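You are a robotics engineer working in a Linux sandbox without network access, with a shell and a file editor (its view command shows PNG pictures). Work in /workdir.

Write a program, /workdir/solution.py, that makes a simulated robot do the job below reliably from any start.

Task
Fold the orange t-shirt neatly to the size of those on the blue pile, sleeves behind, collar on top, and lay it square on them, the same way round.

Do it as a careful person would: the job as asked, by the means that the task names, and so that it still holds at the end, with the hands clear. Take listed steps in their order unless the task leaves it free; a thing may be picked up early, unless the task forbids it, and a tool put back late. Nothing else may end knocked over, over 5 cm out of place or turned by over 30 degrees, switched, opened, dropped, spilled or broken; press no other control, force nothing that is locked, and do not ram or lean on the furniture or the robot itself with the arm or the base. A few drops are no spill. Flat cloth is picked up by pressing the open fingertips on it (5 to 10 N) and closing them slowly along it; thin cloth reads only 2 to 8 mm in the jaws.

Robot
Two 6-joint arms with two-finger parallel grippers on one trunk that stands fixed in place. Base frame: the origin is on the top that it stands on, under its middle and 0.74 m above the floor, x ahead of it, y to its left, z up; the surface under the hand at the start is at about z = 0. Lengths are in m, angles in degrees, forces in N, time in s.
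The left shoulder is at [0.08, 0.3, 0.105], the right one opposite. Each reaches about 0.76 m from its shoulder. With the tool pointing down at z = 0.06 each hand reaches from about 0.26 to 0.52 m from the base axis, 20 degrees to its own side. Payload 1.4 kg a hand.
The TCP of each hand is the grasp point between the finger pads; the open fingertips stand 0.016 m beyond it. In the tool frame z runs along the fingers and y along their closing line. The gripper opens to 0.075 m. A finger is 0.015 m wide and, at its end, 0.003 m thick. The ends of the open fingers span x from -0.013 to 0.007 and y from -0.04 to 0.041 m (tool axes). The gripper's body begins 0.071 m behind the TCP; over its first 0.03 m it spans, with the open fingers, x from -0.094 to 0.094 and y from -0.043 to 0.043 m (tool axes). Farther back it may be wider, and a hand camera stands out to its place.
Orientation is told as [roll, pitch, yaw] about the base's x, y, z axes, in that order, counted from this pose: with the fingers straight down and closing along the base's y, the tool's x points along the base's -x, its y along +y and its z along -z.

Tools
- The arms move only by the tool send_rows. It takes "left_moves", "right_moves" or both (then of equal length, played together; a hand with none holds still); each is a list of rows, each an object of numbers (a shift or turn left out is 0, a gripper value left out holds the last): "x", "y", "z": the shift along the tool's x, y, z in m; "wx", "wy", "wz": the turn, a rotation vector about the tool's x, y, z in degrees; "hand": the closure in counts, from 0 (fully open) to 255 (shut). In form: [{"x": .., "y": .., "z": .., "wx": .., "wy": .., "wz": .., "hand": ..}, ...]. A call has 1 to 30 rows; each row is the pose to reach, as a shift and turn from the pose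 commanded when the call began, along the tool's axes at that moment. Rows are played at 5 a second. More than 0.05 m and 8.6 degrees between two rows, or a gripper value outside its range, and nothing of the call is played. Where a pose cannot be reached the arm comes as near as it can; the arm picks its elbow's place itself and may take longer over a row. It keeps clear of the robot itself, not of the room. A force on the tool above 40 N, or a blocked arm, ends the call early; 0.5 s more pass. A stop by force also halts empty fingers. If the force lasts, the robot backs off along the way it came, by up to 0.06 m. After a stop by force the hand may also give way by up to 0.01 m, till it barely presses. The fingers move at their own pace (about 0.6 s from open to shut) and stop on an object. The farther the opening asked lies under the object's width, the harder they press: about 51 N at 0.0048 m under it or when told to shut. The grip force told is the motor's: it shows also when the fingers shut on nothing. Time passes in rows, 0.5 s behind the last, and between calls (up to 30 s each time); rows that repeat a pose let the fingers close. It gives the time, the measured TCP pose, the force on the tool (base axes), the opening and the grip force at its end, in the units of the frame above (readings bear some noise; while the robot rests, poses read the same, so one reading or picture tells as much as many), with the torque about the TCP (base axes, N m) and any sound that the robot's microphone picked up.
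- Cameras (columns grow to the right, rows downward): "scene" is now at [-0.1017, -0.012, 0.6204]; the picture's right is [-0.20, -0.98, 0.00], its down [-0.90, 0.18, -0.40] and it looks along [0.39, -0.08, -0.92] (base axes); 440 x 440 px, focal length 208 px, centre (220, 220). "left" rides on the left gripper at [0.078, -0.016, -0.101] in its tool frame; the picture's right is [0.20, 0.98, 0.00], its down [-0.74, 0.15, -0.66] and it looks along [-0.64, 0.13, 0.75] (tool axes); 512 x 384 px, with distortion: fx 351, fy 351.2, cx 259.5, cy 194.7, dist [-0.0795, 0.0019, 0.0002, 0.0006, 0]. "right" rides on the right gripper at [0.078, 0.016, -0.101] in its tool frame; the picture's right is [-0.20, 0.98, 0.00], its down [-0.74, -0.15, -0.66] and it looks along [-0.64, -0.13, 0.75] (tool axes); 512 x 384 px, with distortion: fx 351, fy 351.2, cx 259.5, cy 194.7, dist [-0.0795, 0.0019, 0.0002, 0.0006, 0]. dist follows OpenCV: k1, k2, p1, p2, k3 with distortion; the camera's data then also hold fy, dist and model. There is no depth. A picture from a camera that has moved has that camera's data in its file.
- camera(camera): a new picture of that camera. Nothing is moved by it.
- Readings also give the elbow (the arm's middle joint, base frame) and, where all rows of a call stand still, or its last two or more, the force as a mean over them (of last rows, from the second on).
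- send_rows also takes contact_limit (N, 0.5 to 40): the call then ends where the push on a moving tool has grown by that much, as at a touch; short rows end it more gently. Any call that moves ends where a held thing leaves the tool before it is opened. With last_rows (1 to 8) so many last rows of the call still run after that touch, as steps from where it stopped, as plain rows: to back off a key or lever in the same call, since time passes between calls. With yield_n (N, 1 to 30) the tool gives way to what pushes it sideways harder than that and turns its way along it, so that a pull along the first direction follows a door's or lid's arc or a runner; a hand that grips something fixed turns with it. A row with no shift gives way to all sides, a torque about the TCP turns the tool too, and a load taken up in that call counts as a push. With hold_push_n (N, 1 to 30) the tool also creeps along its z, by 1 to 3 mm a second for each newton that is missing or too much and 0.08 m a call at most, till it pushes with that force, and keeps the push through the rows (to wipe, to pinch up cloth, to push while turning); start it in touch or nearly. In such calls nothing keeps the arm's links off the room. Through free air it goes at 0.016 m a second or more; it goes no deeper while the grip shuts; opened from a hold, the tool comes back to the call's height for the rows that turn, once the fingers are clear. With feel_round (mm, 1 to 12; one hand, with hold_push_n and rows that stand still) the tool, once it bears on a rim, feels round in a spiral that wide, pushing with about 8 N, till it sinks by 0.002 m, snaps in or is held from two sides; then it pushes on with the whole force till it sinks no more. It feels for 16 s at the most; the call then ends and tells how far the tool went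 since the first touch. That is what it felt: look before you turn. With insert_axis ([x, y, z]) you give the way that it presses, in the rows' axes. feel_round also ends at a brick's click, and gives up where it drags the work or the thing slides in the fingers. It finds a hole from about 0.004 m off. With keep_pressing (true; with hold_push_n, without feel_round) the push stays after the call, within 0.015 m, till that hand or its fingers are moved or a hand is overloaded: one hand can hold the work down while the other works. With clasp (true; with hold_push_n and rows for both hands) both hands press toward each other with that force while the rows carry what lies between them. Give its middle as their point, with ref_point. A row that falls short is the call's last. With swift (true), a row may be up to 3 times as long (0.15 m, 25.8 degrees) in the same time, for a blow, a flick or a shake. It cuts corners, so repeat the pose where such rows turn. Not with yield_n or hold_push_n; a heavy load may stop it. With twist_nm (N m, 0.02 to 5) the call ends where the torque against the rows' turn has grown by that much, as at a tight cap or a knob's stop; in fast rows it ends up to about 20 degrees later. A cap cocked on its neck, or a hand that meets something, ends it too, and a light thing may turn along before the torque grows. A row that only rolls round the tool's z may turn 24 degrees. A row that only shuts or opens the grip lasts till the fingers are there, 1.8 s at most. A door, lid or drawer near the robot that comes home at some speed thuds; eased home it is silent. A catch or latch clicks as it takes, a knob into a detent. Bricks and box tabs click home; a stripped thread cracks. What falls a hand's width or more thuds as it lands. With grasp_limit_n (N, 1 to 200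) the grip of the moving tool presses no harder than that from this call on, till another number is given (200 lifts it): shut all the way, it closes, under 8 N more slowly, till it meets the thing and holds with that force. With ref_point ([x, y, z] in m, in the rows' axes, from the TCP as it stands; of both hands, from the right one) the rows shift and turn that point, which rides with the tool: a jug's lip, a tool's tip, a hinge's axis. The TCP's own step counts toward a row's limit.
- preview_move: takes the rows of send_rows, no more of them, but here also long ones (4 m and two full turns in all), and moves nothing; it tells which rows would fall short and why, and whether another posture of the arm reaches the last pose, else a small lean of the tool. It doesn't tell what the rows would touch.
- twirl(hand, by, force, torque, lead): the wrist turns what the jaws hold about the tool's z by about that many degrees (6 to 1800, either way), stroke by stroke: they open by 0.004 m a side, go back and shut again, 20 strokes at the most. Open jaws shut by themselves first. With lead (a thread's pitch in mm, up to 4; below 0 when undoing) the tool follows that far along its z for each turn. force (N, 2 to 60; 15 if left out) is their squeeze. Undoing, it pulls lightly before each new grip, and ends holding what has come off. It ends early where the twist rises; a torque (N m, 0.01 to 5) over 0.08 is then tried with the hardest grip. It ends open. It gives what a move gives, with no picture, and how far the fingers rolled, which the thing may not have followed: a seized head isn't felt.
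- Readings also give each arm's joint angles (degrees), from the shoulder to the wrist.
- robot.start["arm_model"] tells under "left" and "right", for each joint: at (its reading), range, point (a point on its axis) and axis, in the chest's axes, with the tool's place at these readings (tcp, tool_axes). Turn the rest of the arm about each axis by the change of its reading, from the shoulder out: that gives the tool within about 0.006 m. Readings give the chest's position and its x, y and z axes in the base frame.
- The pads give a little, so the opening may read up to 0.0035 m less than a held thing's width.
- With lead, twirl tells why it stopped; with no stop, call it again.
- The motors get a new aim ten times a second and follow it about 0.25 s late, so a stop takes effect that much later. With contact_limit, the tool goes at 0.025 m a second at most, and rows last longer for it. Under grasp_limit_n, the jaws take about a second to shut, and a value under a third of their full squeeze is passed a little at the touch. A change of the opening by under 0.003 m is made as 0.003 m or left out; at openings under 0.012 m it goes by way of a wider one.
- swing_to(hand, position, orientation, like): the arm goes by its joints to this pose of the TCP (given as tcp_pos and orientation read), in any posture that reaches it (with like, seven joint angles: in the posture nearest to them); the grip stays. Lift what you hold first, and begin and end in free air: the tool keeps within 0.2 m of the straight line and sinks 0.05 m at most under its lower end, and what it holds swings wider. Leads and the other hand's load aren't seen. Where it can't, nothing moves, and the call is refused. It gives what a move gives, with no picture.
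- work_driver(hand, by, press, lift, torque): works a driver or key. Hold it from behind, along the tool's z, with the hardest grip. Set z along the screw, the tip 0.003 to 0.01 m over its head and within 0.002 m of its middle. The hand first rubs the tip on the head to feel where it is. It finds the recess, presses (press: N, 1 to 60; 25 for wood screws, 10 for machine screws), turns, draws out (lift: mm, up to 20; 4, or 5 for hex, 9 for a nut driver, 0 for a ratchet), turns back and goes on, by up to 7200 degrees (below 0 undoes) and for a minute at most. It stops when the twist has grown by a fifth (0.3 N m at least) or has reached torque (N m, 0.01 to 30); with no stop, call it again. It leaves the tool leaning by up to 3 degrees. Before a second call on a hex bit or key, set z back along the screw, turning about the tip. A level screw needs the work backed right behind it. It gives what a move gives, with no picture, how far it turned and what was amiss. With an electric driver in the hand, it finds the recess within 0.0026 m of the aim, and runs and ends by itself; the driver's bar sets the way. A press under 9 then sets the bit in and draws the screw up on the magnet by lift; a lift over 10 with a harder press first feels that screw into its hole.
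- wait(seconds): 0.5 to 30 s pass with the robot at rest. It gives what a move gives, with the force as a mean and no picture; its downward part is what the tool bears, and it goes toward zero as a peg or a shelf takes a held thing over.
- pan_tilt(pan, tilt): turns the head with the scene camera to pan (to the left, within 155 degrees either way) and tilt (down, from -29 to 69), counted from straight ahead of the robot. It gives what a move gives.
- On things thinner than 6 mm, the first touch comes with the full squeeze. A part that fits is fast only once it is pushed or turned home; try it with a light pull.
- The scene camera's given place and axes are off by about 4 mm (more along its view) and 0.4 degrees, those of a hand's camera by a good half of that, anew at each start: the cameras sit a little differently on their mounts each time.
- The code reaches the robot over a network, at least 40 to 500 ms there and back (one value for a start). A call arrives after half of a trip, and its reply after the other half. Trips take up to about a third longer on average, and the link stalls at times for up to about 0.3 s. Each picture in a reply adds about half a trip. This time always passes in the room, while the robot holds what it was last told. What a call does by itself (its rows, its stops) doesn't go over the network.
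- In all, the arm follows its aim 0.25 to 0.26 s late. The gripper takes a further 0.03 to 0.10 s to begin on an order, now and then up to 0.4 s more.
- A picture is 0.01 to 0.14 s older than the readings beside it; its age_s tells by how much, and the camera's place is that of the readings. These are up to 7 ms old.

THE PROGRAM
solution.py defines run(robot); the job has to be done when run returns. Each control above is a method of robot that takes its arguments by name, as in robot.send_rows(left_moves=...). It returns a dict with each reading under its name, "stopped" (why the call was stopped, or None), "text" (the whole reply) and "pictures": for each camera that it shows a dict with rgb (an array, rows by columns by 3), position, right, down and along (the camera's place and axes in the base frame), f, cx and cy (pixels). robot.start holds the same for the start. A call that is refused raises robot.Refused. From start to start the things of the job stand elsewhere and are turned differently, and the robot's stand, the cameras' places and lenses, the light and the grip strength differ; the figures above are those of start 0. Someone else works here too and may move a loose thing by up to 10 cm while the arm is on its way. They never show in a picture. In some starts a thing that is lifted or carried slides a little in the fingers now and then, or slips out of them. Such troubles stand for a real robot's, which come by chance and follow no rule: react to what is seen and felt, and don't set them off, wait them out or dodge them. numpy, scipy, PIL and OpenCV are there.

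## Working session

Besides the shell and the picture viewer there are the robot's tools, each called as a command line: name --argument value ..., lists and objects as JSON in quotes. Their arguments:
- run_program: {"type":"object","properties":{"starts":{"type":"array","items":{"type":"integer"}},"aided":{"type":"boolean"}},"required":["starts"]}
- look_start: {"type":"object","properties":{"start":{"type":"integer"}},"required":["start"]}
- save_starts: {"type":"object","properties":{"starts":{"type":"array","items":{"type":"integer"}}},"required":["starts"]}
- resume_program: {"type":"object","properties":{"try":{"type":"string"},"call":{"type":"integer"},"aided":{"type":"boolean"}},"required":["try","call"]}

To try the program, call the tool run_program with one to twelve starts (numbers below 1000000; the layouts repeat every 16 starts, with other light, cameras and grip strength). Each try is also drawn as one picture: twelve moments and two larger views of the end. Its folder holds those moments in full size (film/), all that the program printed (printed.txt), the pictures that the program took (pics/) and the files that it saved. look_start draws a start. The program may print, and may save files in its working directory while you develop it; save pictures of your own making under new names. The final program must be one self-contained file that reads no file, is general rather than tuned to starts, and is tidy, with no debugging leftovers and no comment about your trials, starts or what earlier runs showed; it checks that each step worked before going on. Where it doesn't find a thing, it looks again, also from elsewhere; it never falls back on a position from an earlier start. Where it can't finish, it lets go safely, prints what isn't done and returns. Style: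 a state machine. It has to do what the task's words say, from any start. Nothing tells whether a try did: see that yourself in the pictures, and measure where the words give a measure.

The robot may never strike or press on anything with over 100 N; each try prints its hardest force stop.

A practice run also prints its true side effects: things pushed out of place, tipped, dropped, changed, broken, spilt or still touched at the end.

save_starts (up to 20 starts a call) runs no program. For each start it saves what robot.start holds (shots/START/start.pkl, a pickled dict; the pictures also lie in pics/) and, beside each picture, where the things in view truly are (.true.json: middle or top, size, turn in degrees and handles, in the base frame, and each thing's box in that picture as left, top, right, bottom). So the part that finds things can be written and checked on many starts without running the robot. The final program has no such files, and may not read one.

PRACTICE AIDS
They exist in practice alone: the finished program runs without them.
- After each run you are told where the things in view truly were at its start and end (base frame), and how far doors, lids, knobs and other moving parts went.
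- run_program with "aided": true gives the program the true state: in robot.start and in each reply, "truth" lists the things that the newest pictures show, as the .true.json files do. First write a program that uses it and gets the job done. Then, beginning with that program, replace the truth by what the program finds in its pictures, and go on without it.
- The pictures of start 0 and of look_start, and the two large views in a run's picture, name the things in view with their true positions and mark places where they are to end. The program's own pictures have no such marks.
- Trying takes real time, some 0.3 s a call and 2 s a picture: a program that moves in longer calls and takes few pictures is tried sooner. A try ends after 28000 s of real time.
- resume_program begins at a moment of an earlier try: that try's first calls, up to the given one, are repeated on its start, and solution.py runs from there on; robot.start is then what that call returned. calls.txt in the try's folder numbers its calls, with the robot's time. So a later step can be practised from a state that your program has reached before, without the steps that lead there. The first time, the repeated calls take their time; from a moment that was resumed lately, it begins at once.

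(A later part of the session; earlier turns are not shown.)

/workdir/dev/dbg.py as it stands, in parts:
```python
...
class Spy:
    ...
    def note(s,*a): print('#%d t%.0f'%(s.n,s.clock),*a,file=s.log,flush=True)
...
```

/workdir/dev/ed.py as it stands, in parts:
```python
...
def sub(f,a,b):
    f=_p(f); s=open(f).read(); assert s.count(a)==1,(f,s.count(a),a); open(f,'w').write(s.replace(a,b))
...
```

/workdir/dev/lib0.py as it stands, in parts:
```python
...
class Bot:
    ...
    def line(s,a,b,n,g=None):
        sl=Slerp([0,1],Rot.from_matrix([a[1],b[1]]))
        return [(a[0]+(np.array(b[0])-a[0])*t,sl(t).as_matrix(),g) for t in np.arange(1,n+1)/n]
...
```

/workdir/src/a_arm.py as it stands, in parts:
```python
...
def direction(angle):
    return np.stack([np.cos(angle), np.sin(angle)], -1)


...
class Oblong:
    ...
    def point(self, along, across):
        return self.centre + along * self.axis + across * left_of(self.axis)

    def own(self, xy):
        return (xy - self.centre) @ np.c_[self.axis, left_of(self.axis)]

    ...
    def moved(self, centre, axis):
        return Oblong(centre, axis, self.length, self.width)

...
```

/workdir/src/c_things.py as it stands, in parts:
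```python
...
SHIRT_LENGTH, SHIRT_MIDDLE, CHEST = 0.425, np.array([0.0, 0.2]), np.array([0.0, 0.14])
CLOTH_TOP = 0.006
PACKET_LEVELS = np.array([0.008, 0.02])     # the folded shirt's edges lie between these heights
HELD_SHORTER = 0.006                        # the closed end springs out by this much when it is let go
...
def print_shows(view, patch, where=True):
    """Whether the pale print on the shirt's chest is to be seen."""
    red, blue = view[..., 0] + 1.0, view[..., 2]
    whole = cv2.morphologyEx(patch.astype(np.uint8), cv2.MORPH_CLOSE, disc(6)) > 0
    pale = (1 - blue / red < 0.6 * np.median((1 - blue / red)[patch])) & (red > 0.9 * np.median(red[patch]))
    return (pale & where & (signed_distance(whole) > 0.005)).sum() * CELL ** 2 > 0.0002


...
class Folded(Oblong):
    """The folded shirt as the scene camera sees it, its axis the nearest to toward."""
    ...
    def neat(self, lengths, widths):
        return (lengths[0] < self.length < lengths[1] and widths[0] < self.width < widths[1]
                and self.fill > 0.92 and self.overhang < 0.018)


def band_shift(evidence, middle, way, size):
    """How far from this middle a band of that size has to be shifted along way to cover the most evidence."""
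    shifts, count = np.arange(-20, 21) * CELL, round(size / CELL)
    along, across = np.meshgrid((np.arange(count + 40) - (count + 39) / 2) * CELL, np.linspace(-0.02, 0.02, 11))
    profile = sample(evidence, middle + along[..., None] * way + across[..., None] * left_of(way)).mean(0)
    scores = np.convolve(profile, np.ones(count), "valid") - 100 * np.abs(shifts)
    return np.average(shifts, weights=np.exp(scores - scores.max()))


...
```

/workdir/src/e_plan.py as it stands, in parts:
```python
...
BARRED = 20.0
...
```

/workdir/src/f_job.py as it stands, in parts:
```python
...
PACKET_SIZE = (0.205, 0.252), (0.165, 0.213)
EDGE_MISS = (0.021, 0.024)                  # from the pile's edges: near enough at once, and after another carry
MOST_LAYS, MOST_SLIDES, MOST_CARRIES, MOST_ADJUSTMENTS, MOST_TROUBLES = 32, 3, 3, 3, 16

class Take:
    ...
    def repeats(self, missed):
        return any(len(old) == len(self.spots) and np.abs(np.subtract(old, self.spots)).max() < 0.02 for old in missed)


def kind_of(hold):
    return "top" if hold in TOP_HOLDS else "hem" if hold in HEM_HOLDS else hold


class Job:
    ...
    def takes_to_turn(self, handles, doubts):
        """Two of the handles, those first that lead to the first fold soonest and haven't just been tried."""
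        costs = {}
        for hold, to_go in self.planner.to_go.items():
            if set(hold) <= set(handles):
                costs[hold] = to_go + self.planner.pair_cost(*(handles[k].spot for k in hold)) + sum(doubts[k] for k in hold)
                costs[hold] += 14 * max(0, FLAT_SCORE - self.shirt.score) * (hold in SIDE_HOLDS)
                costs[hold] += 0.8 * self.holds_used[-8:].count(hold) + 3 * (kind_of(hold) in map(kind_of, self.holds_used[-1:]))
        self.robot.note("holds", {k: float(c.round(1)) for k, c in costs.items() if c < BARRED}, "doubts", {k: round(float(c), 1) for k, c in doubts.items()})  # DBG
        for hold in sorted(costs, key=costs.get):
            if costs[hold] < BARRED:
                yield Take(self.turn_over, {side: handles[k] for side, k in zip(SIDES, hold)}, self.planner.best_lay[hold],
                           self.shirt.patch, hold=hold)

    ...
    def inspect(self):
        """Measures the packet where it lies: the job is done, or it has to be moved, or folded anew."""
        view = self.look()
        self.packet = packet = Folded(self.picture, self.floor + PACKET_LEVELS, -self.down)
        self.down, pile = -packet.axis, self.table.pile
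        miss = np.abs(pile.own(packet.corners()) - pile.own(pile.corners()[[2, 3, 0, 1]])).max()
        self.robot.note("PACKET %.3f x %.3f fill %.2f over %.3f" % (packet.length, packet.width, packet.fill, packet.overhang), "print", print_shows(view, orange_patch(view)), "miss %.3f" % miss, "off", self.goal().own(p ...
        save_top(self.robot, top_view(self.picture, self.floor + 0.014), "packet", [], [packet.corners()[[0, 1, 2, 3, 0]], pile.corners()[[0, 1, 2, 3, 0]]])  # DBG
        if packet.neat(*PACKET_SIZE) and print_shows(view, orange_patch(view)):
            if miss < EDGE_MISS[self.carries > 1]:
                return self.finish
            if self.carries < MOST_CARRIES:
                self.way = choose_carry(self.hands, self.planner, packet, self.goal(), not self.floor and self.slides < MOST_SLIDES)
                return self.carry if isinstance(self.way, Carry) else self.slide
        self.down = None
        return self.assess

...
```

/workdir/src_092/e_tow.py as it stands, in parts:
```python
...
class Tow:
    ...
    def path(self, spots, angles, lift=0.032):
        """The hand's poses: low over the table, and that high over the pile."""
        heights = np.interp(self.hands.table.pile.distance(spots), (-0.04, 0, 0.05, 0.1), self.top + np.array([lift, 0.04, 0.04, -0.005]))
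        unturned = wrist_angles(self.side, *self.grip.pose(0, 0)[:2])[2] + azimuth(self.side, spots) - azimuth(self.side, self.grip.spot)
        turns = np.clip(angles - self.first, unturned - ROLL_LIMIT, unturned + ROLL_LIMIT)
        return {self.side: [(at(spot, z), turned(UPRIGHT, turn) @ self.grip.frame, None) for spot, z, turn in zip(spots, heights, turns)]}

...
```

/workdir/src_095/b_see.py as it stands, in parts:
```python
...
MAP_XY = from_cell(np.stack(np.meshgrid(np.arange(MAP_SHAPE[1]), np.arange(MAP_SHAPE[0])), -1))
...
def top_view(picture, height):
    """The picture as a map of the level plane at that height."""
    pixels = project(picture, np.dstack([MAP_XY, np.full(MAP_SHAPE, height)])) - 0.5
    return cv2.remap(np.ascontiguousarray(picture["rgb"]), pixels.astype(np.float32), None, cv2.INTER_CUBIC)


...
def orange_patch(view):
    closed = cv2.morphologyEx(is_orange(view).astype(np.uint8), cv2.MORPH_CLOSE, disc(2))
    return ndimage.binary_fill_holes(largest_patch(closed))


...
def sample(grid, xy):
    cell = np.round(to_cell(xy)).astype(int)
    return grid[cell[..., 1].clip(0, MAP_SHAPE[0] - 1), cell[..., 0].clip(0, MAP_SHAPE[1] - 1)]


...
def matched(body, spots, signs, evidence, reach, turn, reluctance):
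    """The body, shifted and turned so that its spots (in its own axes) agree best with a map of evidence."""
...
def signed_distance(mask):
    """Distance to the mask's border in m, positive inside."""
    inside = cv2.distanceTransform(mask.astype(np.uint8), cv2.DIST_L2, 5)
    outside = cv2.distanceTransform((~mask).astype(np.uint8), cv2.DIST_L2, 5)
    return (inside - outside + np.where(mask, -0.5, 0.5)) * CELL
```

View /tmp/a.png

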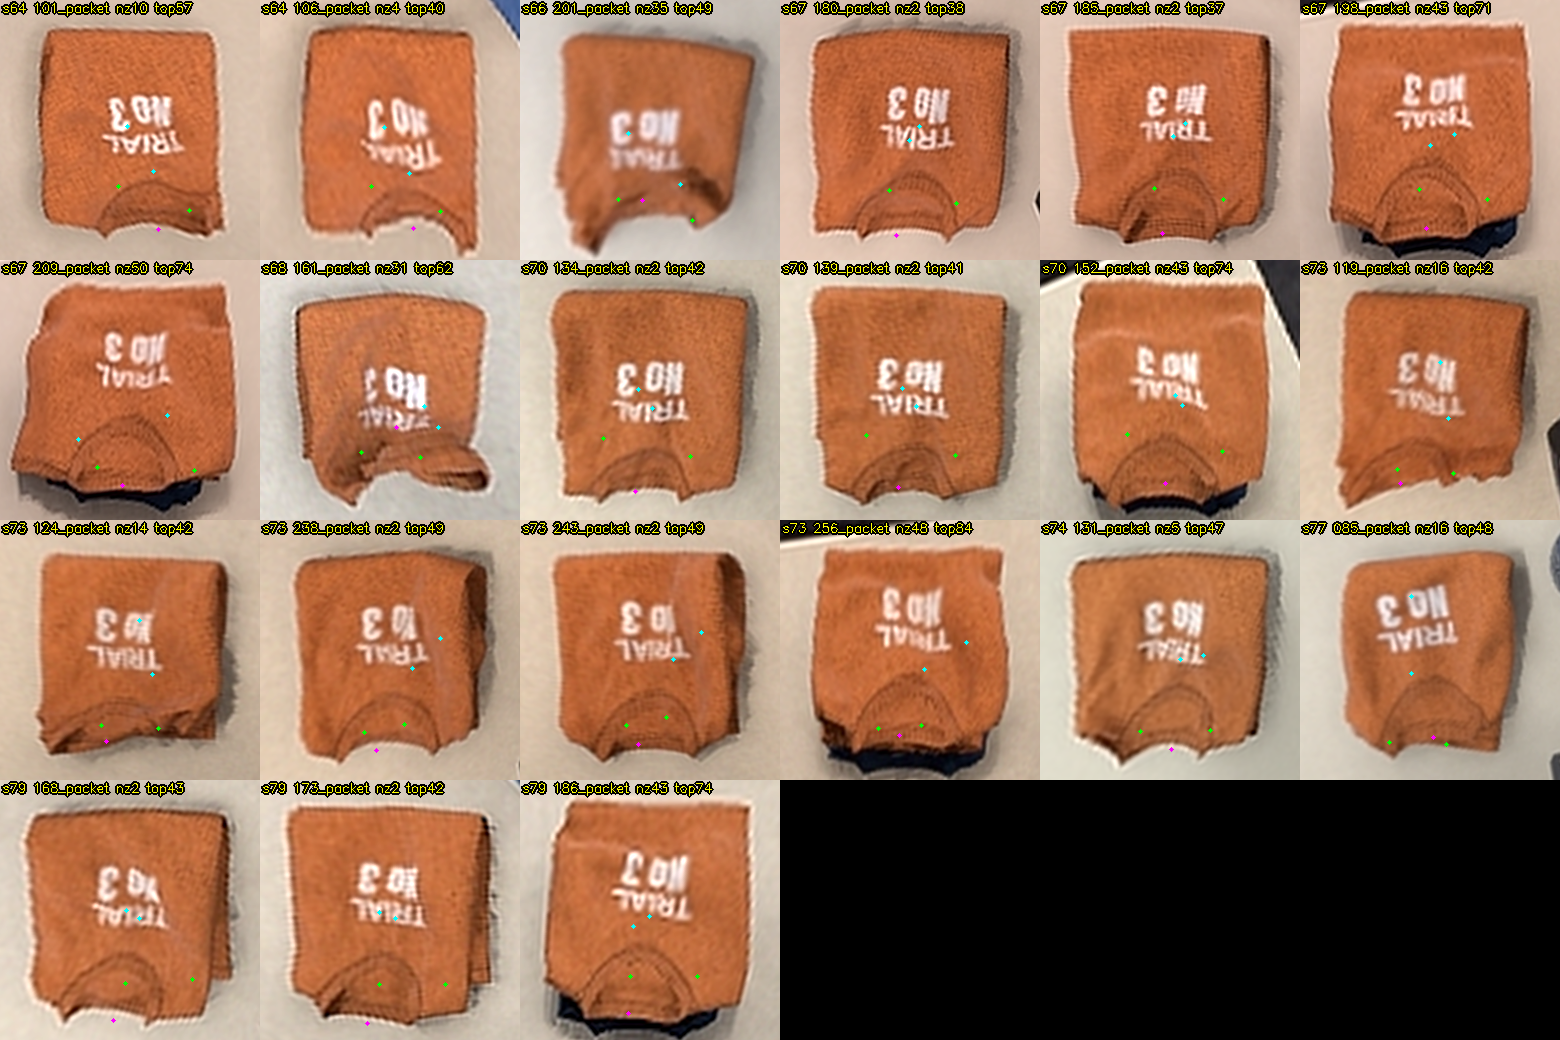

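```bash
cd /workdir; cat dev/ld.py; cat > dev/t_collar.py <<'EOF'
exec(open('/workdir/dev/ld.py').read()); import re,os
def collar_aside(view, packet, R=0.047, D=0.047):
    shade = np.log(view[..., 0] + 1.0)
    seams = (cv2.GaussianBlur(shade, (0, 0), 3) - cv2.GaussianBlur(shade, (0, 0), 1)).clip(-0.03, 0.05) * (signed_distance(orange_patch(view)) > 0.005)
    arc = direction(np.radians(np.arange(-70, 71, 5))) * [D, R]
    collar = matched(packet.moved(packet.point(-packet.length / 2, 0), packet.axis), arc, 1, seams, 0.05, 0.2, 0.03)
    return packet.own(collar.centre), sample(seams, collar.point(arc[:, :1], arc[:, 1:])).mean()
rows=[]
for f in sorted(glob.glob('/workdir/runs/*/t*packet*.jpg')):
    d=os.path.dirname(f); b=os.path.basename(f)
    if int(os.path.basename(d)[:3])<70: continue
    try: c=pickle.load(open(d+'/cam%s.pkl'%b[1:4],'rb'))
    except: continue
    p=c['pic']; t=[x for x in c['truth'] or [] if 'orange' in x['name']]
    if not t: continue
    t=t[0]; fl=0.042*(t['own_corners'][0][2]>0.03 and t['neck'][2]>0.038)
    m=orange_patch(top_view(p,fl+0.014)); ctr=MAP_XY[m].mean(0); nk=np.array(t['neck'][:2])
    pk=Folded(p,fl+PACKET_LEVELS,ctr-nk)
    if not pk.neat((0.2,0.26),(0.16,0.225)): continue
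    o,s=collar_aside(top_view(p,fl+0.012),pk)
    print(os.path.basename(d),b[1:4],'%.3f x %.3f'%(pk.length,pk.width),'true',pk.own(nk).round(3),'seen',o.round(3),'err %.3f'%(o[1]-pk.own(nk)[1]),'s %.3f'%s)
EOF
python3 dev/t_collar.py
```

```text
import pickle,glob,json,sys,time
for f in sorted(glob.glob('/workdir/src/*.py')): exec(compile(open(f).read(),f,'exec'))
def shot(k):
    s=pickle.load(open(f'/workdir/shots/{k}/start.pkl','rb'))
    t=json.load(open(glob.glob(f'/workdir/shots/{k}/**/*scene*.true.json',recursive=True)[0]))
    return s,(t if isinstance(t,list) else t.get('things',t))
def grid(ims,cols,out='/tmp/a.png'):
    ims=list(ims); ims+=[ims[0]*0]*(-len(ims)%cols)
    cv2.imwrite(out,np.vstack([np.hstack(ims[i:i+cols]) for i in range(0,len(ims),cols)]))
def label(im,t,y=12):
    cv2.putText(im,t,(2,y),0,0.42,(0,0,0),3); cv2.putText(im,t,(2,y),0,0.42,(0,255,255),1)
def poly(im,P,c=(255,255,255),closed=True): cv2.polylines(im,[(to_cell(np.array(P)[:,:2])*8).round().astype(np.int32)],closed,c,1,cv2.LINE_AA,3)
070_start33 016 0.234 x 0.205 true [-0.129  0.021] seen [-0.112  0.018] err -0.002 s 0.040
071_start33 005 0.234 x 0.205 true [-0.128  0.009] seen [-0.111  0.007] err -0.002 s 0.040
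071_start33 023 0.260 x 0.197 true [-0.126  0.03 ] seen [-0.104  0.023] err -0.007 s 0.043
074_start33 020 0.228 x 0.195 true [-0.046 -0.03 ] seen [-0.084  0.006] err 0.036 s 0.030
077_start33 014 0.205 x 0.210 true [-0.108  0.022] seen [-0.096  0.018] err -0.004 s 0.030
077_start33 022 0.205 x 0.212 true [-0.107  0.019] seen [-0.1    0.017] err -0.003 s 0.039
078_start33 022 0.219 x 0.206 true [-0.118  0.019] seen [-0.109  0.019] err -0.000 s 0.038
079_start33 027 0.239 x 0.190 true [-0.119  0.016] seen [-0.091  0.012] err -0.004 s 0.038
079_start33 033 0.238 x 0.191 true [-0.119  0.013] seen [-0.091  0.009] err -0.004 s 0.044
079_start33 039 0.240 x 0.191 true [-0.119  0.01 ] seen [-0.095  0.008] err -0.002 s 0.045
080_start33 020 0.242 x 0.199 true [-0.12  0.02] seen [-0.09   0.019] err -0.001 s 0.041
081_start33 020 0.240 x 0.195 true [-0.119  0.021] seen [-0.091  0.019] err -0.002 s 0.033
082_start49 152 0.209 x 0.192 true [-0.115  0.032] seen [-0.123  0.023] err -0.008 s 0.038
082_start51 162 0.207 x 0.195 true [-0.097  0.018] seen [-0.099 -0.027] err -0.045 s 0.037
083_start33 005 0.219 x 0.206 true [-0.118  0.019] seen [-0.109  0.019] err -0.001 s 0.041
084_start33 005 0.219 x 0.206 true [-0.118  0.019] seen [-0.109  0.019] err -0.001 s 0.041
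085_start33 021 0.213 x 0.204 true [-0.112  0.02 ] seen [-0.1    0.016] err -0.003 s 0.046
085_start33 038 0.235 x 0.188 true [-0.116  0.015] seen [-0.087  0.009] err -0.006 s 0.038
086_start33 005 0.213 x 0.203 true [-0.113  0.018] seen [-0.101  0.014] err -0.004 s 0.044
087_start33 005 0.214 x 0.204 true [-0.113  0.02 ] seen [-0.101  0.016] err -0.003 s 0.047
088_start33 005 0.213 x 0.204 true [-0.113  0.02 ] seen [-0.101  0.016] err -0.004 s 0.046
089_start33 005 0.213 x 0.204 true [-0.113  0.02 ] seen [-0.101  0.016] err -0.004 s 0.046
089_start33 010 0.220 x 0.203 true [-0.112  0.022] seen [-0.09   0.017] err -0.004 s 0.047
090_start33 005 0.220 x 0.204 true [-0.112  0.023] seen [-0.09   0.017] err -0.006 s 0.049
090_start33 026 0.218 x 0.214 true [-0.087  0.009] seen [-0.09  -0.005] err -0.014 s 0.041
091_start33 005 0.220 x 0.203 true [-0.113  0.023] seen [-0.09   0.018] err -0.004 s 0.046
091_start33 024 0.229 x 0.212 true [-0.113  0.002] seen [-0.083 -0.004] err -0.005 s 0.045
092_start33 005 0.220 x 0.203 true [-0.113  0.023] seen [-0.09   0.018] err -0.004 s 0.046
092_start33 024 0.232 x 0.189 true [-0.115 -0.006] seen [-0.084 -0.007] err -0.001 s 0.046
093_start33 005 0.213 x 0.204 true [-0.113  0.02 ] seen [-0.101  0.016] err -0.004 s 0.046
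093_start33 010 0.221 x 0.204 true [-0.114  0.02 ] seen [-0.092  0.017] err -0.003 s 0.047
093_start33 025 0.231 x 0.203 true [-0.114  0.015] seen [-0.085  0.009] err -0.006 s 0.042
094_start33 005 0.220 x 0.203 true [-0.113  0.023] seen [-0.09   0.018] err -0.004 s 0.046
094_start33 018 0.228 x 0.210 true [-0.114  0.011] seen [-0.083  0.008] err -0.003 s 0.046
095_start33 005 0.220 x 0.203 true [-0.113  0.023] seen [-0.09   0.018] err -0.004 s 0.046
095_start33 016 0.227 x 0.202 true [-0.11   0.011] seen [-0.084  0.002] err -0.008 s 0.043
096_start64 101 0.212 x 0.185 true [-0.109 -0.031] seen [-0.105 -0.026] err 0.005 s 0.039
096_start67 180 0.209 x 0.203 true [-0.113  0.017] seen [-0.098  0.001] err -0.016 s 0.046
096_start67 185 0.220 x 0.204 true [-0.108  0.012] seen [-0.088  0.002] err -0.009 s 0.038
096_start67 198 0.219 x 0.210 true [-0.104  0.004] seen [-0.079  0.002] err -0.002 s 0.045
096_start67 209 0.208 x 0.223 true [-0.103  0.007] seen [-0.078  0.003] err -0.004 s 0.041
096_start70 134 0.214 x 0.195 true [-0.108  0.018] seen [-0.113  0.007] err -0.011 s 0.045
096_start70 139 0.217 x 0.195 true [-0.103  0.016] seen [-0.043  0.002] err -0.013 s 0.027
096_start70 152 0.221 x 0.203 true [-0.098  0.005] seen [-0.096  0.007] err 0.002 s 0.044
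096_start73 119 0.207 x 0.191 true [-0.099  0.037] seen [-0.102  0.022] err -0.015 s 0.036
096_start73 238 0.207 x 0.193 true [-0.107  0.017] seen [-0.097 -0.002] err -0.019 s 0.044
096_start73 243 0.209 x 0.192 true [-0.098  0.014] seen [-0.091  0.001] err -0.013 s 0.041
096_start73 256 0.208 x 0.201 true [-0.091  0.01 ] seen [-0.077  0.   ] err -0.010 s 0.039
096_start74 131 0.202 x 0.198 true [-0.106 -0.   ] seen [-0.089 -0.005] err -0.005 s 0.034
096_start77 085 0.204 x 0.174 true [-0.094 -0.005] seen [-0.081 -0.005] err 0.000 s 0.041
096_start79 168 0.214 x 0.207 true [-0.117  0.018] seen [-0.097  0.012] err -0.006 s 0.043
096_start79 173 0.221 x 0.206 true [-0.118  0.025] seen [-0.093  0.016] err -0.009 s 0.038
096_start79 186 0.223 x 0.210 true [-0.11  0.02] seen [-0.085  0.009] err -0.011 s 0.043
097_start33 020 0.211 x 0.205 true [-0.113  0.005] seen [-0.08   0.012] err 0.007 s 0.030
```

```bash
cd /workdir; cat dev/ed.py; cat > /tmp/ed1.py <<'EOF'
exec(open('/workdir/dev/ed.py').read())
sub('f_job','''                costs[hold] += 0.8 * self.holds_used[-8:].count(hold) + 3 * (kind_of(hold) in map(kind_of, self.holds_used[-1:]))
''','''                repeats = [kind_of(used) == kind_of(hold) for used in self.holds_used[-2:]]
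                costs[hold] += 0.8 * self.holds_used[-8:].count(hold) + 3 * any(repeats[-1:]) + BARRED * (sum(repeats) == 2)
''')
sub('c_things','''def band_shift(''','''def collar_aside(view, packet):
    """How far the collar's seam lies beside the packet's middle line."""
    shade = np.log(view[..., 0] + 1.0)
    seams = (cv2.GaussianBlur(shade, (0, 0), 3) - cv2.GaussianBlur(shade, (0, 0), 1)).clip(-0.03, 0.05)
    seams *= signed_distance(orange_patch(view)) > 0.005
    arc = COLLAR_RADIUS * direction(np.radians(np.arange(-70, 71, 5)))
    collar = matched(packet.moved(packet.point(0.015 - packet.length / 2, 0), packet.axis), arc, 1, seams, 0.04, 0.2, 0.05)
    return abs(packet.own(collar.centre)[1])


def band_shift(''')
sub('c_things','CLOTH_TOP = 0.006\n','COLLAR_RADIUS = 0.047\nCLOTH_TOP = 0.006\n')
sub('f_job','''        if packet.neat(*PACKET_SIZE) and print_shows(view, orange_patch(view)):''','''        self.robot.note("COLLAR %.3f" % collar_aside(view, packet))  # DBG
        if packet.neat(*PACKET_SIZE) and print_shows(view, orange_patch(view)) and collar_aside(view, packet) < COLLAR_ASIDE:''')
sub('f_job','''MOST_LAYS, MOST''','''COLLAR_ASIDE = 0.026
MOST_LAYS, MOST''')
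EOF
python3 /tmp/ed1.py; sed -i 's/^def collar_aside(view, packet, R.*/def old_collar(view, packet, R=0.047, D=0.047):/; s/o,s=collar_aside(top_view(p,fl+0.012),pk)/o,s=old_collar(top_view(p,fl+0.012),pk); s=collar_aside(top_view(p,fl+0.006),pk)/' dev/t_collar.py; python3 dev/t_collar.py | grep -v start33; sed -n 1,200p dev/cap.py; cat dev/mk.sh
```

```text
import glob
def _p(f): return '/workdir/'+f if '.' in f else glob.glob('/workdir/src/'+f+'*.py')[0]
def sub(f,a,b):
    f=_p(f); s=open(f).read(); assert s.count(a)==1,(f,s.count(a),a); open(f,'w').write(s.replace(a,b))
def cut(f,a,b,new):
    """replace from the start of a up to (not including) b"""
    f=_p(f); s=open(f).read(); i=s.index(a); j=s.index(b,i) if b else len(s); open(f,'w').write(s[:i]+new+s[j:])
082_start49 152 0.209 x 0.192 true [-0.115  0.032] seen [-0.123  0.023] err -0.008 s 0.023
082_start51 162 0.207 x 0.195 true [-0.097  0.018] seen [-0.099 -0.027] err -0.045 s 0.023
096_start64 101 0.212 x 0.185 true [-0.109 -0.031] seen [-0.105 -0.026] err 0.005 s 0.025
096_start67 180 0.209 x 0.203 true [-0.113  0.017] seen [-0.098  0.001] err -0.016 s 0.003
096_start67 185 0.220 x 0.204 true [-0.108  0.012] seen [-0.088  0.002] err -0.009 s 0.006
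096_start67 198 0.219 x 0.210 true [-0.104  0.004] seen [-0.079  0.002] err -0.002 s 0.002
096_start67 209 0.208 x 0.223 true [-0.103  0.007] seen [-0.078  0.003] err -0.004 s 0.002
096_start70 134 0.214 x 0.195 true [-0.108  0.018] seen [-0.113  0.007] err -0.011 s 0.011
096_start70 139 0.217 x 0.195 true [-0.103  0.016] seen [-0.043  0.002] err -0.013 s 0.010
096_start70 152 0.221 x 0.203 true [-0.098  0.005] seen [-0.096  0.007] err 0.002 s 0.006
096_start73 119 0.207 x 0.191 true [-0.099  0.037] seen [-0.102  0.022] err -0.015 s 0.023
096_start73 238 0.207 x 0.193 true [-0.107  0.017] seen [-0.097 -0.002] err -0.019 s 0.002
096_start73 243 0.209 x 0.192 true [-0.098  0.014] seen [-0.091  0.001] err -0.013 s 0.004
096_start73 256 0.208 x 0.201 true [-0.091  0.01 ] seen [-0.077  0.   ] err -0.010 s 0.002
096_start74 131 0.202 x 0.198 true [-0.106 -0.   ] seen [-0.089 -0.005] err -0.005 s 0.002
096_start77 085 0.204 x 0.174 true [-0.094 -0.005] seen [-0.081 -0.005] err 0.000 s 0.002
096_start79 168 0.214 x 0.207 true [-0.117  0.018] seen [-0.097  0.012] err -0.006 s 0.015
096_start79 173 0.221 x 0.206 true [-0.118  0.025] seen [-0.093  0.016] err -0.009 s 0.018
096_start79 186 0.223 x 0.210 true [-0.11  0.02] seen [-0.085  0.009] err -0.011 s 0.007
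TIME_CAP=380
#!/bin/bash
cd /workdir; cat src/*.py dev/dbg.py "$@" > solution.py; python3 -c "import ast;ast.parse(open('solution.py').read())"; date
```

```bash
cd /workdir; sed -i 's/^COLLAR_ASIDE = 0.026/COLLAR_ASIDE = 0.022/' src/f_job.py; echo "TIME_CAP=450" > dev/cap.py; timeout 200 python3 dev/dry.py 4:23 2>&1 | tail -8; dev/mk.sh dev/cap.py
```

```text
    with mp.Pool(min(os.cpu_count(),8)) as p: grid(p.map(one,sys.argv[1:],1),4)
                                                   ~~~~~^^^^^^^^^^^^^^^^^^^^
    return self._map_async(func, iterable, mapstar, chunksize).get()
           ~~~~~~~~~~~~~~~~~~~~~~~~~~~~~~~~~~~~~~~~~~~~~~~~~~~~~~~^^
    raise self._value
IndexError: list index out of range
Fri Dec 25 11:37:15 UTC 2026
```

```bash
cd /workdir; cat dev/dry.py | head -70
```

```text
# dry run with an ideal shirt: checks that every planned move is within reach.  args layout:hold
import sys,os
sys.path.insert(0,'/workdir/dev')
from fake import Fake
exec(open('/workdir/dev/ld.py').read()); exec(open('/workdir/dev/dbg.py').read())
TIME_CAP=150; MOST_TROUBLES=2
import traceback as tb
_T=Trouble.__init__
def _ti(s,*a): _T(s,*a); s.args=(a[0]+" @"+">".join(f.name+str(f.lineno) for f in tb.extract_stack()[-12:-1] if "src" in f.filename),)
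Trouble.__init__=_ti
sighted=lambda h,s,spot,*a:spot
real_lay=Held.lay_down; real_fold=fold_over; real_top=top_view; real_track=track_pile; real_go=let_go; real_stroke=stroke; real_init=Job.__init__
W={}
def draw(P,up):
    v=np.full(MAP_SHAPE+(3,),170,np.uint8); v[filled(W['job'].table.pile.corners())]=(40,80,160); v[filled(P)]=(200,90,40)
    if up is not None: v[filled(up)]=(230,230,230)
    return v
def init(self,r): real_init(self,r); W['job']=self
Job.__init__=init
top_view=lambda p,h: W['view'] if 'view' in W else real_top(p,h)
track_pile=lambda p,pile,top: pile
PRINT=np.array([[-.02,.12],[.02,.12],[.02,.15],[-.02,.15]])
def lay(self,l,d):
    real_lay(self,l,d); J=W['job']; st=sys._getframe(1).f_code.co_name
    O=SHIRT_OUTLINE
    if st in('spread','put_down'): hold=HANDLES[list(HOLDS[W['h']])]
    elif st=='turn_over': hold=HANDLES[list(J.take.hold)]
    else: hold=J.planner.fold_hold; O=O.copy(); O[:,0]=J.planner.first_side*np.minimum(O[:,0]*J.planner.first_side,0.09)
    P,up=as_held(hold,O); W['view']=draw(l.place(P),l.place(as_held(hold,PRINT)[0]) if up else None); W['l']=l
def taut(self,station,step):
    if len(self.sides)==2:
        self.span=W.get('span',0.42) if step>0.03 else self.span+0.01; self.go([station])
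Held.pull_taut=taut; Held.lay_down=lay
def fold(h,i,r):
    real_fold(h,i,r); J=W['job']
    if len(r)==2: O=SHIRT_OUTLINE.copy(); O[:,0]=O[:,0].clip(-.09,.09); W['view']=draw(W['l'].place(as_held(J.planner.fold_hold,O)[0]),None)
fold_over=fold
def show(p): W['p']=p; W['view']=draw(p.corners(),Oblong(p.point(0.03,0),p.axis,0.04,0.04).corners())
def go(h,sides,gap=0.028):
    if sys._getframe(1).f_code.co_name=='carry': W.setdefault('p0',W['p']); W['trail']=W['job'].way._paths(W['job'].way._way()); show(W['job'].goal())
    elif gap>0.03 and len(sides)==2: a=-W['job'].down; show(Oblong((h.tip('left')+h.tip('right'))[:2]/2+0.0675*a,a,0.225,0.19))
    real_go(h,sides,gap)
let_go=go
def stroke(h,side,grip,end,turn,above):
    real_stroke(h,side,grip,end,turn,above); W.setdefault('p0',W['p'])
    if above<0: show(W['p'].moved(end,direction(heading(W['p'].axis)+turn/1.1))); W['p1']=W['p']
seen_on_pile=lambda p,g,t:g.moved(g.point(-0.012,0.008),g.axis+0.04*left_of(g.axis))
real_cc=choose_crossing
def choose_crossing(h,p,s): W['strip']=s; return real_cc(h,p,s)
def one(a):
    st,h=(a.split(':')+['0'])[:2]; W.clear(); W["span"]=[0.25,0.34,0.45,0.5][(int(st)+int(h))%4]; W['h']=int(h)
    d=f'/tmp/fk_start{st}_{h}'; os.makedirs(d,exist_ok=True); os.chdir(d); os.system('rm -f *.jpg *.pkl')
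    f=Fake(int(st)); t0=time.process_time(); out=sys.stdout; sys.stdout=open(os.devnull,'w'); run(f); sys.stdout=out
    L=open('log.txt').read().split('\n')
    print(a,'clock',round(f.r['clock']),'cpu %.0f'%(time.process_time()-t0),' '.join(g.split('_')[1] for g in sorted(glob.glob('t*.jpg')) if 'watch' not in g).replace('.jpg',''),'|',L[-2].split()[-1],'|',' '.join(' '.join(l.split()[2:]) for l in L if ' crossing' in l or ' CARRY' in l),*{'\n     '+' '.join(l.split()[2:]) for l in L if 'TROUBLE' in l or 'Error' in l},flush=True)
    im=np.full(MAP_SHAPE+(3,),60,np.uint8); T=W['job'].table
    poly(im,[[0,T.edge['left']],[T.far,T.edge['left']],[T.far,-T.edge['right']],[0,-T.edge['right']]],(120,120,120))
    for o in ROBOT_FEET: poly(im,o.corners(),(200,200,200))
    poly(im,T.pile.corners(),(255,100,0))
    if 'strip' in W: poly(im,W['strip'].corners(),(0,255,255))
    if 'p0' in W:
        poly(im,W['p0'].corners(),(0,140,255))
        if 'p1' in W: poly(im,W['p1'].corners(),(0,255,0))
        if 'trail' in W:
            for a_,b_ in zip(*W['trail'].values()): poly(im,[a_[0],b_[0]],(150,150,250),False)
    im=cv2.resize(im[60:410,60:540],None,fx=0.9,fy=0.9,interpolation=cv2.INTER_AREA); label(im,a); return im
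if __name__=='__main__':
    import multiprocessing as mp
    with mp.Pool(min(os.cpu_count(),8)) as p: grid(p.map(one,sys.argv[1:],1),4)
```

```bash
cd /workdir; timeout 300 python3 dev/dry.py 4:4 14:5 2>&1 | tail -8; dev/mk.sh dev/cap.py
```

```text
14:5 clock 155 cpu 37 spre turn03 turn12 fold second strip crossed packet packet packet | finish | crossing cost 0.7 advance 0.22 room 0.034 (-1, 1) tilts [25, 10, 21, 10] rolls [64, -74] q6 [-13, 33, -113, 64] CARRY left [0.4 0.02] 165.0 z [0.15 0.11 0.172] cost 2.0 (carry 0.5, as is 3.3) tilts [8, 7] tries 0 CARRY 0 [0.4 0.019] 165.0 z [0.15 0.11 0.172] cost 0.5 (carry 0.5, as is 0.5) tilts [8, 7] tries 0
4:4 clock 117 cpu 38 spre fold second strip crossed packet packet packet | finish | crossing cost 0.6 advance 0.16 room 0.029 (-1, 1) tilts [25, 6, 21, 6] rolls [63, -74] q6 [-23, 34, -113, 59] CARRY left [0.38 0.06] 161.0 z [0.15 0.11 0.172] cost 2.0 (carry 0.5, as is 2.2) tilts [8, 35] tries 0 CARRY 0 [0.38 0.06] 161.0 z [0.15 0.11 0.172] cost 0.5 (carry 0.5, as is 0.5) tilts [8, 35] tries 0
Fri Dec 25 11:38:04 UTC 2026
```

run_program --starts '[80,81,84,85,87,88,89,90,91,92,93,94]' --aided true

```text
start 80: the program ran to its end; ended at 457 s after 241 calls; force stops 0; side effects: none; picture: runs/098_start80/film.png
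truly, at the start (base frame, m): orange t-shirt middle [0.203, -0.054, 0.028], its own corners (two of the hem, then the upper outer ends) [[0.143, -0.027, 0.002], [0.159, -0.118, 0.002], [0.186, -0.149, 0.001], [0.17, 0.034, 0.001]], the middle of its top edge [0.299, -0.088, 0.002], 20% lying open; folded blue t-shirt middle [0.266, 0.238, 0.031], turned -60.0 degrees; folded blue t-shirt middle [0.272, 0.243, 0.01], turned -62.0 degrees
truly, at the end (base frame, m): orange t-shirt middle [0.389, -0.11, 0.004], its own corners (two of the hem, then the upper outer ends) [[0.271, -0.333, 0.027], [0.566, -0.306, 0.009], [0.609, 0.023, 0.002], [0.259, -0.023, 0.001]], the middle of its top edge [0.354, 0.081, 0.002], 91% lying open; folded blue t-shirt middle [0.26, 0.241, 0.031], turned -58.0 degrees; folded blue t-shirt middle [0.266, 0.246, 0.01], turned -61.0 degrees
CAP

start 81: the program ran to its end; ended at 460 s after 278 calls; force stops 0; side effects: none; picture: runs/098_start81/film.png
truly, at the start (base frame, m): orange t-shirt middle [0.357, 0.169, 0.028], its own corners (two of the hem, then the upper outer ends) [[0.418, 0.147, 0.002], [0.396, 0.236, 0.002], [0.367, 0.265, 0.001], [0.395, 0.084, 0.001]], the middle of its top edge [0.258, 0.197, 0.002], 20% lying open; folded blue t-shirt middle [0.404, -0.183, 0.031], turned 81.0 degrees; folded blue t-shirt middle [0.394, -0.181, 0.01], turned 78.0 degrees
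truly, at the end (base frame, m): orange t-shirt middle [0.195, 0.189, 0.011], its own corners (two of the hem, then the upper outer ends) [[0.217, 0.41, 0.035], [0.365, 0.278, 0.002], [0.108, 0.105, 0.001], [0.332, 0.195, 0.01]], the middle of its top edge [0.148, 0.016, 0.002], 45% lying open; folded blue t-shirt middle [0.404, -0.183, 0.031], turned 81.0 degrees; folded blue t-shirt middle [0.394, -0.181, 0.01], turned 78.0 degrees
fold_across: the hands cannot fold the strip where it lies
fold_across: the hands cannot fold the strip where it lies
fold_across: the hands cannot fold the strip where it lies
CAP

start 84: the program ran to its end; ended at 459 s after 253 calls; force stops 0; side effects: none; picture: runs/098_start84/film.png
truly, at the start (base frame, m): orange t-shirt middle [0.183, -0.14, 0.028], its own corners (two of the hem, then the upper outer ends) [[0.125, -0.11, 0.002], [0.136, -0.202, 0.002], [0.161, -0.234, 0.001], [0.156, -0.051, 0.001]], the middle of its top edge [0.277, -0.18, 0.002], 20% lying open; folded blue t-shirt middle [0.247, 0.321, 0.031], turned -88.0 degrees; folded blue t-shirt middle [0.257, 0.325, 0.01], turned -91.0 degrees
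truly, at the end (base frame, m): orange t-shirt middle [0.351, -0.039, 0.01], its own corners (two of the hem, then the upper outer ends) [[0.451, 0.065, 0.002], [0.458, -0.132, 0.003], [0.178, -0.107, 0.017], [0.519, -0.052, 0.015]], the middle of its top edge [0.277, 0.009, 0.017], 42% lying open; folded blue t-shirt middle [0.245, 0.322, 0.031], turned -90.0 degrees; folded blue t-shirt middle [0.255, 0.325, 0.01], turned -92.0 degrees
CAP

start 85: the program ran to its end; ended at 490 s after 247 calls; force stops 0; side effects: none; picture: runs/098_start85/film.png
truly, at the start (base frame, m): orange t-shirt middle [0.285, 0.068, 0.028], its own corners (two of the hem, then the upper outer ends) [[0.35, 0.059, 0.002], [0.31, 0.142, 0.002], [0.276, 0.164, 0.001], [0.34, -0.007, 0.001]], the middle of its top edge [0.184, 0.075, 0.002], 20% lying open; folded blue t-shirt middle [0.315, -0.233, 0.031], turned 67.0 degrees; folded blue t-shirt middle [0.306, -0.238, 0.01], turned 64.0 degrees
truly, at the end (base frame, m): orange t-shirt middle [0.321, -0.228, 0.054], its own corners (two of the hem, then the upper outer ends) [[0.231, -0.228, 0.048], [0.257, -0.156, 0.051], [0.314, -0.184, 0.051], [0.309, -0.301, 0.051]], the middle of its top edge [0.211, -0.182, 0.042], 30% lying open; folded blue t-shirt middle [0.306, -0.238, 0.01], turned 64.0 degrees
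The shirt is folded and lies square on the pile.

start 87: the program ran to its end; ended at 470 s after 282 calls; force stops 0; side effects: none; picture: runs/098_start87/film.png
truly, at the start (base frame, m): orange t-shirt middle [0.272, 0.077, 0.028], its own corners (two of the hem, then the upper outer ends) [[0.325, 0.038, 0.002], [0.328, 0.13, 0.002], [0.308, 0.166, 0.001], [0.285, -0.016, 0.001]], the middle of its top edge [0.185, 0.13, 0.002], 20% lying open; folded blue t-shirt middle [0.353, -0.303, 0.031], turned 95.0 degrees; folded blue t-shirt middle [0.341, -0.31, 0.01], turned 93.0 degrees
truly, at the end (base frame, m): orange t-shirt middle [0.29, 0.113, 0.007], its own corners (two of the hem, then the upper outer ends) [[0.46, -0.059, 0.002], [0.47, 0.209, 0.002], [0.238, 0.359, 0.005], [0.188, -0.119, 0.01]], the middle of its top edge [0.283, 0.112, 0.006], 70% lying open; folded blue t-shirt middle [0.353, -0.303, 0.031], turned 95.0 degrees; folded blue t-shirt middle [0.341, -0.31, 0.01], turned 93.0 degrees
spread: the fingers keep closing on nothing
spread: the fingers keep closing on nothing
turn_over: a move ended early: it fell short
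assess: a move ended early: it fell short
assess: a move ended early: it fell short
assess: a move ended early: it fell short
assess: a move ended early: it fell short
assess: a move ended early: it fell short
assess: a move ended early: it fell short
assess: a move ended early: it fell short
assess: a move ended early: it fell short
recover: a move ended early: it fell short
assess: a move ended early: it fell short
CAP

start 88: the program ran to its end; ended at 454 s after 262 calls; force stops 0; side effects: none; picture: runs/098_start88/film.png
truly, at the start (base frame, m): orange t-shirt middle [0.347, 0.228, 0.028], its own corners (two of the hem, then the upper outer ends) [[0.41, 0.211, 0.002], [0.381, 0.298, 0.002], [0.35, 0.325, 0.001], [0.392, 0.146, 0.001]], the middle of its top edge [0.247, 0.248, 0.002], 21% lying open; folded blue t-shirt middle [0.226, -0.108, 0.031], turned 109.0 degrees; folded blue t-shirt middle [0.218, -0.118, 0.01], turned 106.0 degrees
truly, at the end (base frame, m): orange t-shirt middle [0.269, 0.197, 0.006], its own corners (two of the hem, then the upper outer ends) [[0.288, 0.026, 0.002], [0.413, 0.31, 0.002], [0.22, 0.448, 0.004], [0.127, 0.027, 0.017]], the middle of its top edge [0.238, 0.213, 0.006], 64% lying open; folded blue t-shirt middle [0.227, -0.109, 0.031], turned 109.0 degrees; folded blue t-shirt middle [0.218, -0.119, 0.01], turned 106.0 degrees
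spread: the fingers keep closing on nothing
CAP

start 89: the program ran to its end; ended at 296 s after 144 calls; force stops 0; side effects: none; picture: runs/098_start89/film.png
truly, at the start (base frame, m): orange t-shirt middle [0.259, 0.08, 0.028], its own corners (two of the hem, then the upper outer ends) [[0.324, 0.072, 0.002], [0.282, 0.153, 0.002], [0.248, 0.175, 0.001], [0.316, 0.005, 0.001]], the middle of its top edge [0.157, 0.084, 0.002], 21% lying open; folded blue t-shirt middle [0.326, -0.16, 0.031], turned 81.0 degrees; folded blue t-shirt middle [0.317, -0.157, 0.01], turned 79.0 degrees
truly, at the end (base frame, m): orange t-shirt middle [0.339, -0.158, 0.055], its own corners (two of the hem, then the upper outer ends) [[0.245, -0.176, 0.047], [0.248, -0.129, 0.051], [0.342, -0.091, 0.049], [0.355, -0.192, 0.049]], the middle of its top edge [0.228, -0.125, 0.045], 27% lying open; folded blue t-shirt middle [0.327, -0.16, 0.031], turned 81.0 degrees; folded blue t-shirt middle [0.317, -0.157, 0.01], turned 79.0 degrees
The shirt is folded and lies square on the pile.

start 90: the program ran to its end; ended at 268 s after 156 calls; force stops 0; side effects: none; picture: runs/098_start90/film.png
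truly, at the start (base frame, m): orange t-shirt middle [0.249, 0.245, 0.028], its own corners (two of the hem, then the upper outer ends) [[0.307, 0.215, 0.002], [0.296, 0.306, 0.002], [0.272, 0.339, 0.001], [0.276, 0.156, 0.001]], the middle of its top edge [0.155, 0.285, 0.002], 20% lying open; folded blue t-shirt middle [0.309, -0.168, 0.031], turned 87.0 degrees; folded blue t-shirt middle [0.299, -0.168, 0.01], turned 84.0 degrees
truly, at the end (base frame, m): orange t-shirt middle [0.321, -0.17, 0.054], its own corners (two of the hem, then the upper outer ends) [[0.251, -0.175, 0.047], [0.251, -0.132, 0.055], [0.272, -0.082, 0.047], [0.306, -0.207, 0.051]], the middle of its top edge [0.202, -0.167, 0.043], 31% lying open; folded blue t-shirt middle [0.31, -0.168, 0.031], turned 87.0 degrees; folded blue t-shirt middle [0.299, -0.168, 0.01], turned 84.0 degrees
spread: the fingers keep closing on nothing
The shirt is folded and lies square on the pile.

start 91: the program ran to its end; ended at 456 s after 230 calls; force stops 0; side effects: none; picture: runs/098_start91/film.png
truly, at the start (base frame, m): orange t-shirt middle [0.16, 0.06, 0.028], its own corners (two of the hem, then the upper outer ends) [[0.184, 0.121, 0.002], [0.094, 0.101, 0.002], [0.064, 0.074, 0.001], [0.246, 0.096, 0.001]], the middle of its top edge [0.13, -0.037, 0.002], 21% lying open; folded blue t-shirt middle [0.587, 0.073, 0.031], turned 165.0 degrees; folded blue t-shirt middle [0.587, 0.064, 0.01], turned 162.0 degrees
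truly, at the end (base frame, m): orange t-shirt middle [0.257, 0.017, 0.005], its own corners (two of the hem, then the upper outer ends) [[0.195, -0.238, 0.013], [0.463, -0.148, 0.005], [0.427, 0.19, 0.009], [0.186, 0.105, 0.012]], the middle of its top edge [0.168, 0.188, 0.002], 84% lying open
spread: the fingers keep closing on nothing
turn_over: a move ended early: it fell short
turn_over: a move ended early: stopped in row 14 (right hand): the held thing left the tool; the commanded pose is now the measured one
CAP

start 92: the program ran to its end; ended at 459 s after 296 calls; force stops 0; side effects: none; picture: runs/098_start92/film.png
truly, at the start (base frame, m): orange t-shirt middle [0.205, -0.067, 0.028], its own corners (two of the hem, then the upper outer ends) [[0.141, -0.052, 0.002], [0.174, -0.138, 0.002], [0.205, -0.164, 0.001], [0.157, 0.013, 0.001]], the middle of its top edge [0.306, -0.084, 0.002], 20% lying open; folded blue t-shirt middle [0.261, 0.311, 0.031], turned -95.0 degrees; folded blue t-shirt middle [0.271, 0.31, 0.01], turned -97.0 degrees
truly, at the end (base frame, m): orange t-shirt middle [0.36, 0.007, 0.004], its own corners (two of the hem, then the upper outer ends) [[0.185, -0.206, 0.004], [0.474, -0.229, 0.002], [0.591, 0.083, 0.003], [0.32, 0.115, 0.011]], the middle of its top edge [0.365, 0.203, 0.002], 89% lying open; folded blue t-shirt middle [0.261, 0.311, 0.031], turned -95.0 degrees; folded blue t-shirt middle [0.271, 0.31, 0.01], turned -97.0 degrees
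fold_across: no way is open to the hands
fold_across: no way is open to the hands
fold_across: no way is open to the hands
CAP

start 93: the program ran to its end; ended at 453 s after 252 calls; force stops 0; side effects: none; picture: runs/098_start93/film.png
truly, at the start (base frame, m): orange t-shirt middle [0.205, 0.106, 0.028], its own corners (two of the hem, then the upper outer ends) [[0.27, 0.109, 0.002], [0.215, 0.183, 0.002], [0.178, 0.199, 0.001], [0.273, 0.042, 0.001]], the middle of its top edge [0.103, 0.094, 0.002], 20% lying open; folded blue t-shirt middle [0.277, -0.289, 0.031], turned 109.0 degrees; folded blue t-shirt middle [0.268, -0.299, 0.01], turned 106.0 degrees
truly, at the end (base frame, m): orange t-shirt middle [0.224, 0.097, 0.012], its own corners (two of the hem, then the upper outer ends) [[0.431, 0.197, 0.01], [0.214, 0.311, 0.002], [0.279, 0.013, 0.006], [0.205, 0.185, 0.037]], the middle of its top edge [0.142, -0.065, 0.024], 44% lying open; folded blue t-shirt middle [0.277, -0.289, 0.031], turned 109.0 degrees; folded blue t-shirt middle [0.268, -0.299, 0.01], turned 106.0 degrees
CAP

start 94: the program ran to its end; ended at 496 s after 252 calls; force stops 0; side effects: none; picture: runs/098_start94/film.png
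truly, at the start (base frame, m): orange t-shirt middle [0.212, -0.058, 0.028], its own corners (two of the hem, then the upper outer ends) [[0.147, -0.048, 0.002], [0.186, -0.131, 0.002], [0.22, -0.154, 0.001], [0.158, 0.018, 0.001]], the middle of its top edge [0.313, -0.066, 0.002], 20% lying open; folded blue t-shirt middle [0.263, 0.251, 0.031], turned -84.0 degrees; folded blue t-shirt middle [0.275, 0.26, 0.01], turned -86.0 degrees
truly, at the end (base frame, m): orange t-shirt middle [0.237, 0.27, 0.049], its own corners (two of the hem, then the upper outer ends) [[0.247, 0.372, 0.049], [0.281, 0.278, 0.048], [0.29, 0.177, 0.001], [0.281, 0.388, 0.04]], the middle of its top edge [0.36, 0.326, 0.042], 36% lying open; folded blue t-shirt middle [0.247, 0.277, 0.031], turned -75.0 degrees; folded blue t-shirt middle [0.259, 0.286, 0.01], turned -78.0 degrees
spread: the fingers keep closing on nothing
spread: the fingers keep closing on nothing
spread: a move ended early: stopped in row 5 (left hand): the held thing left the tool; the commanded pose is now the measured one
CAP
```

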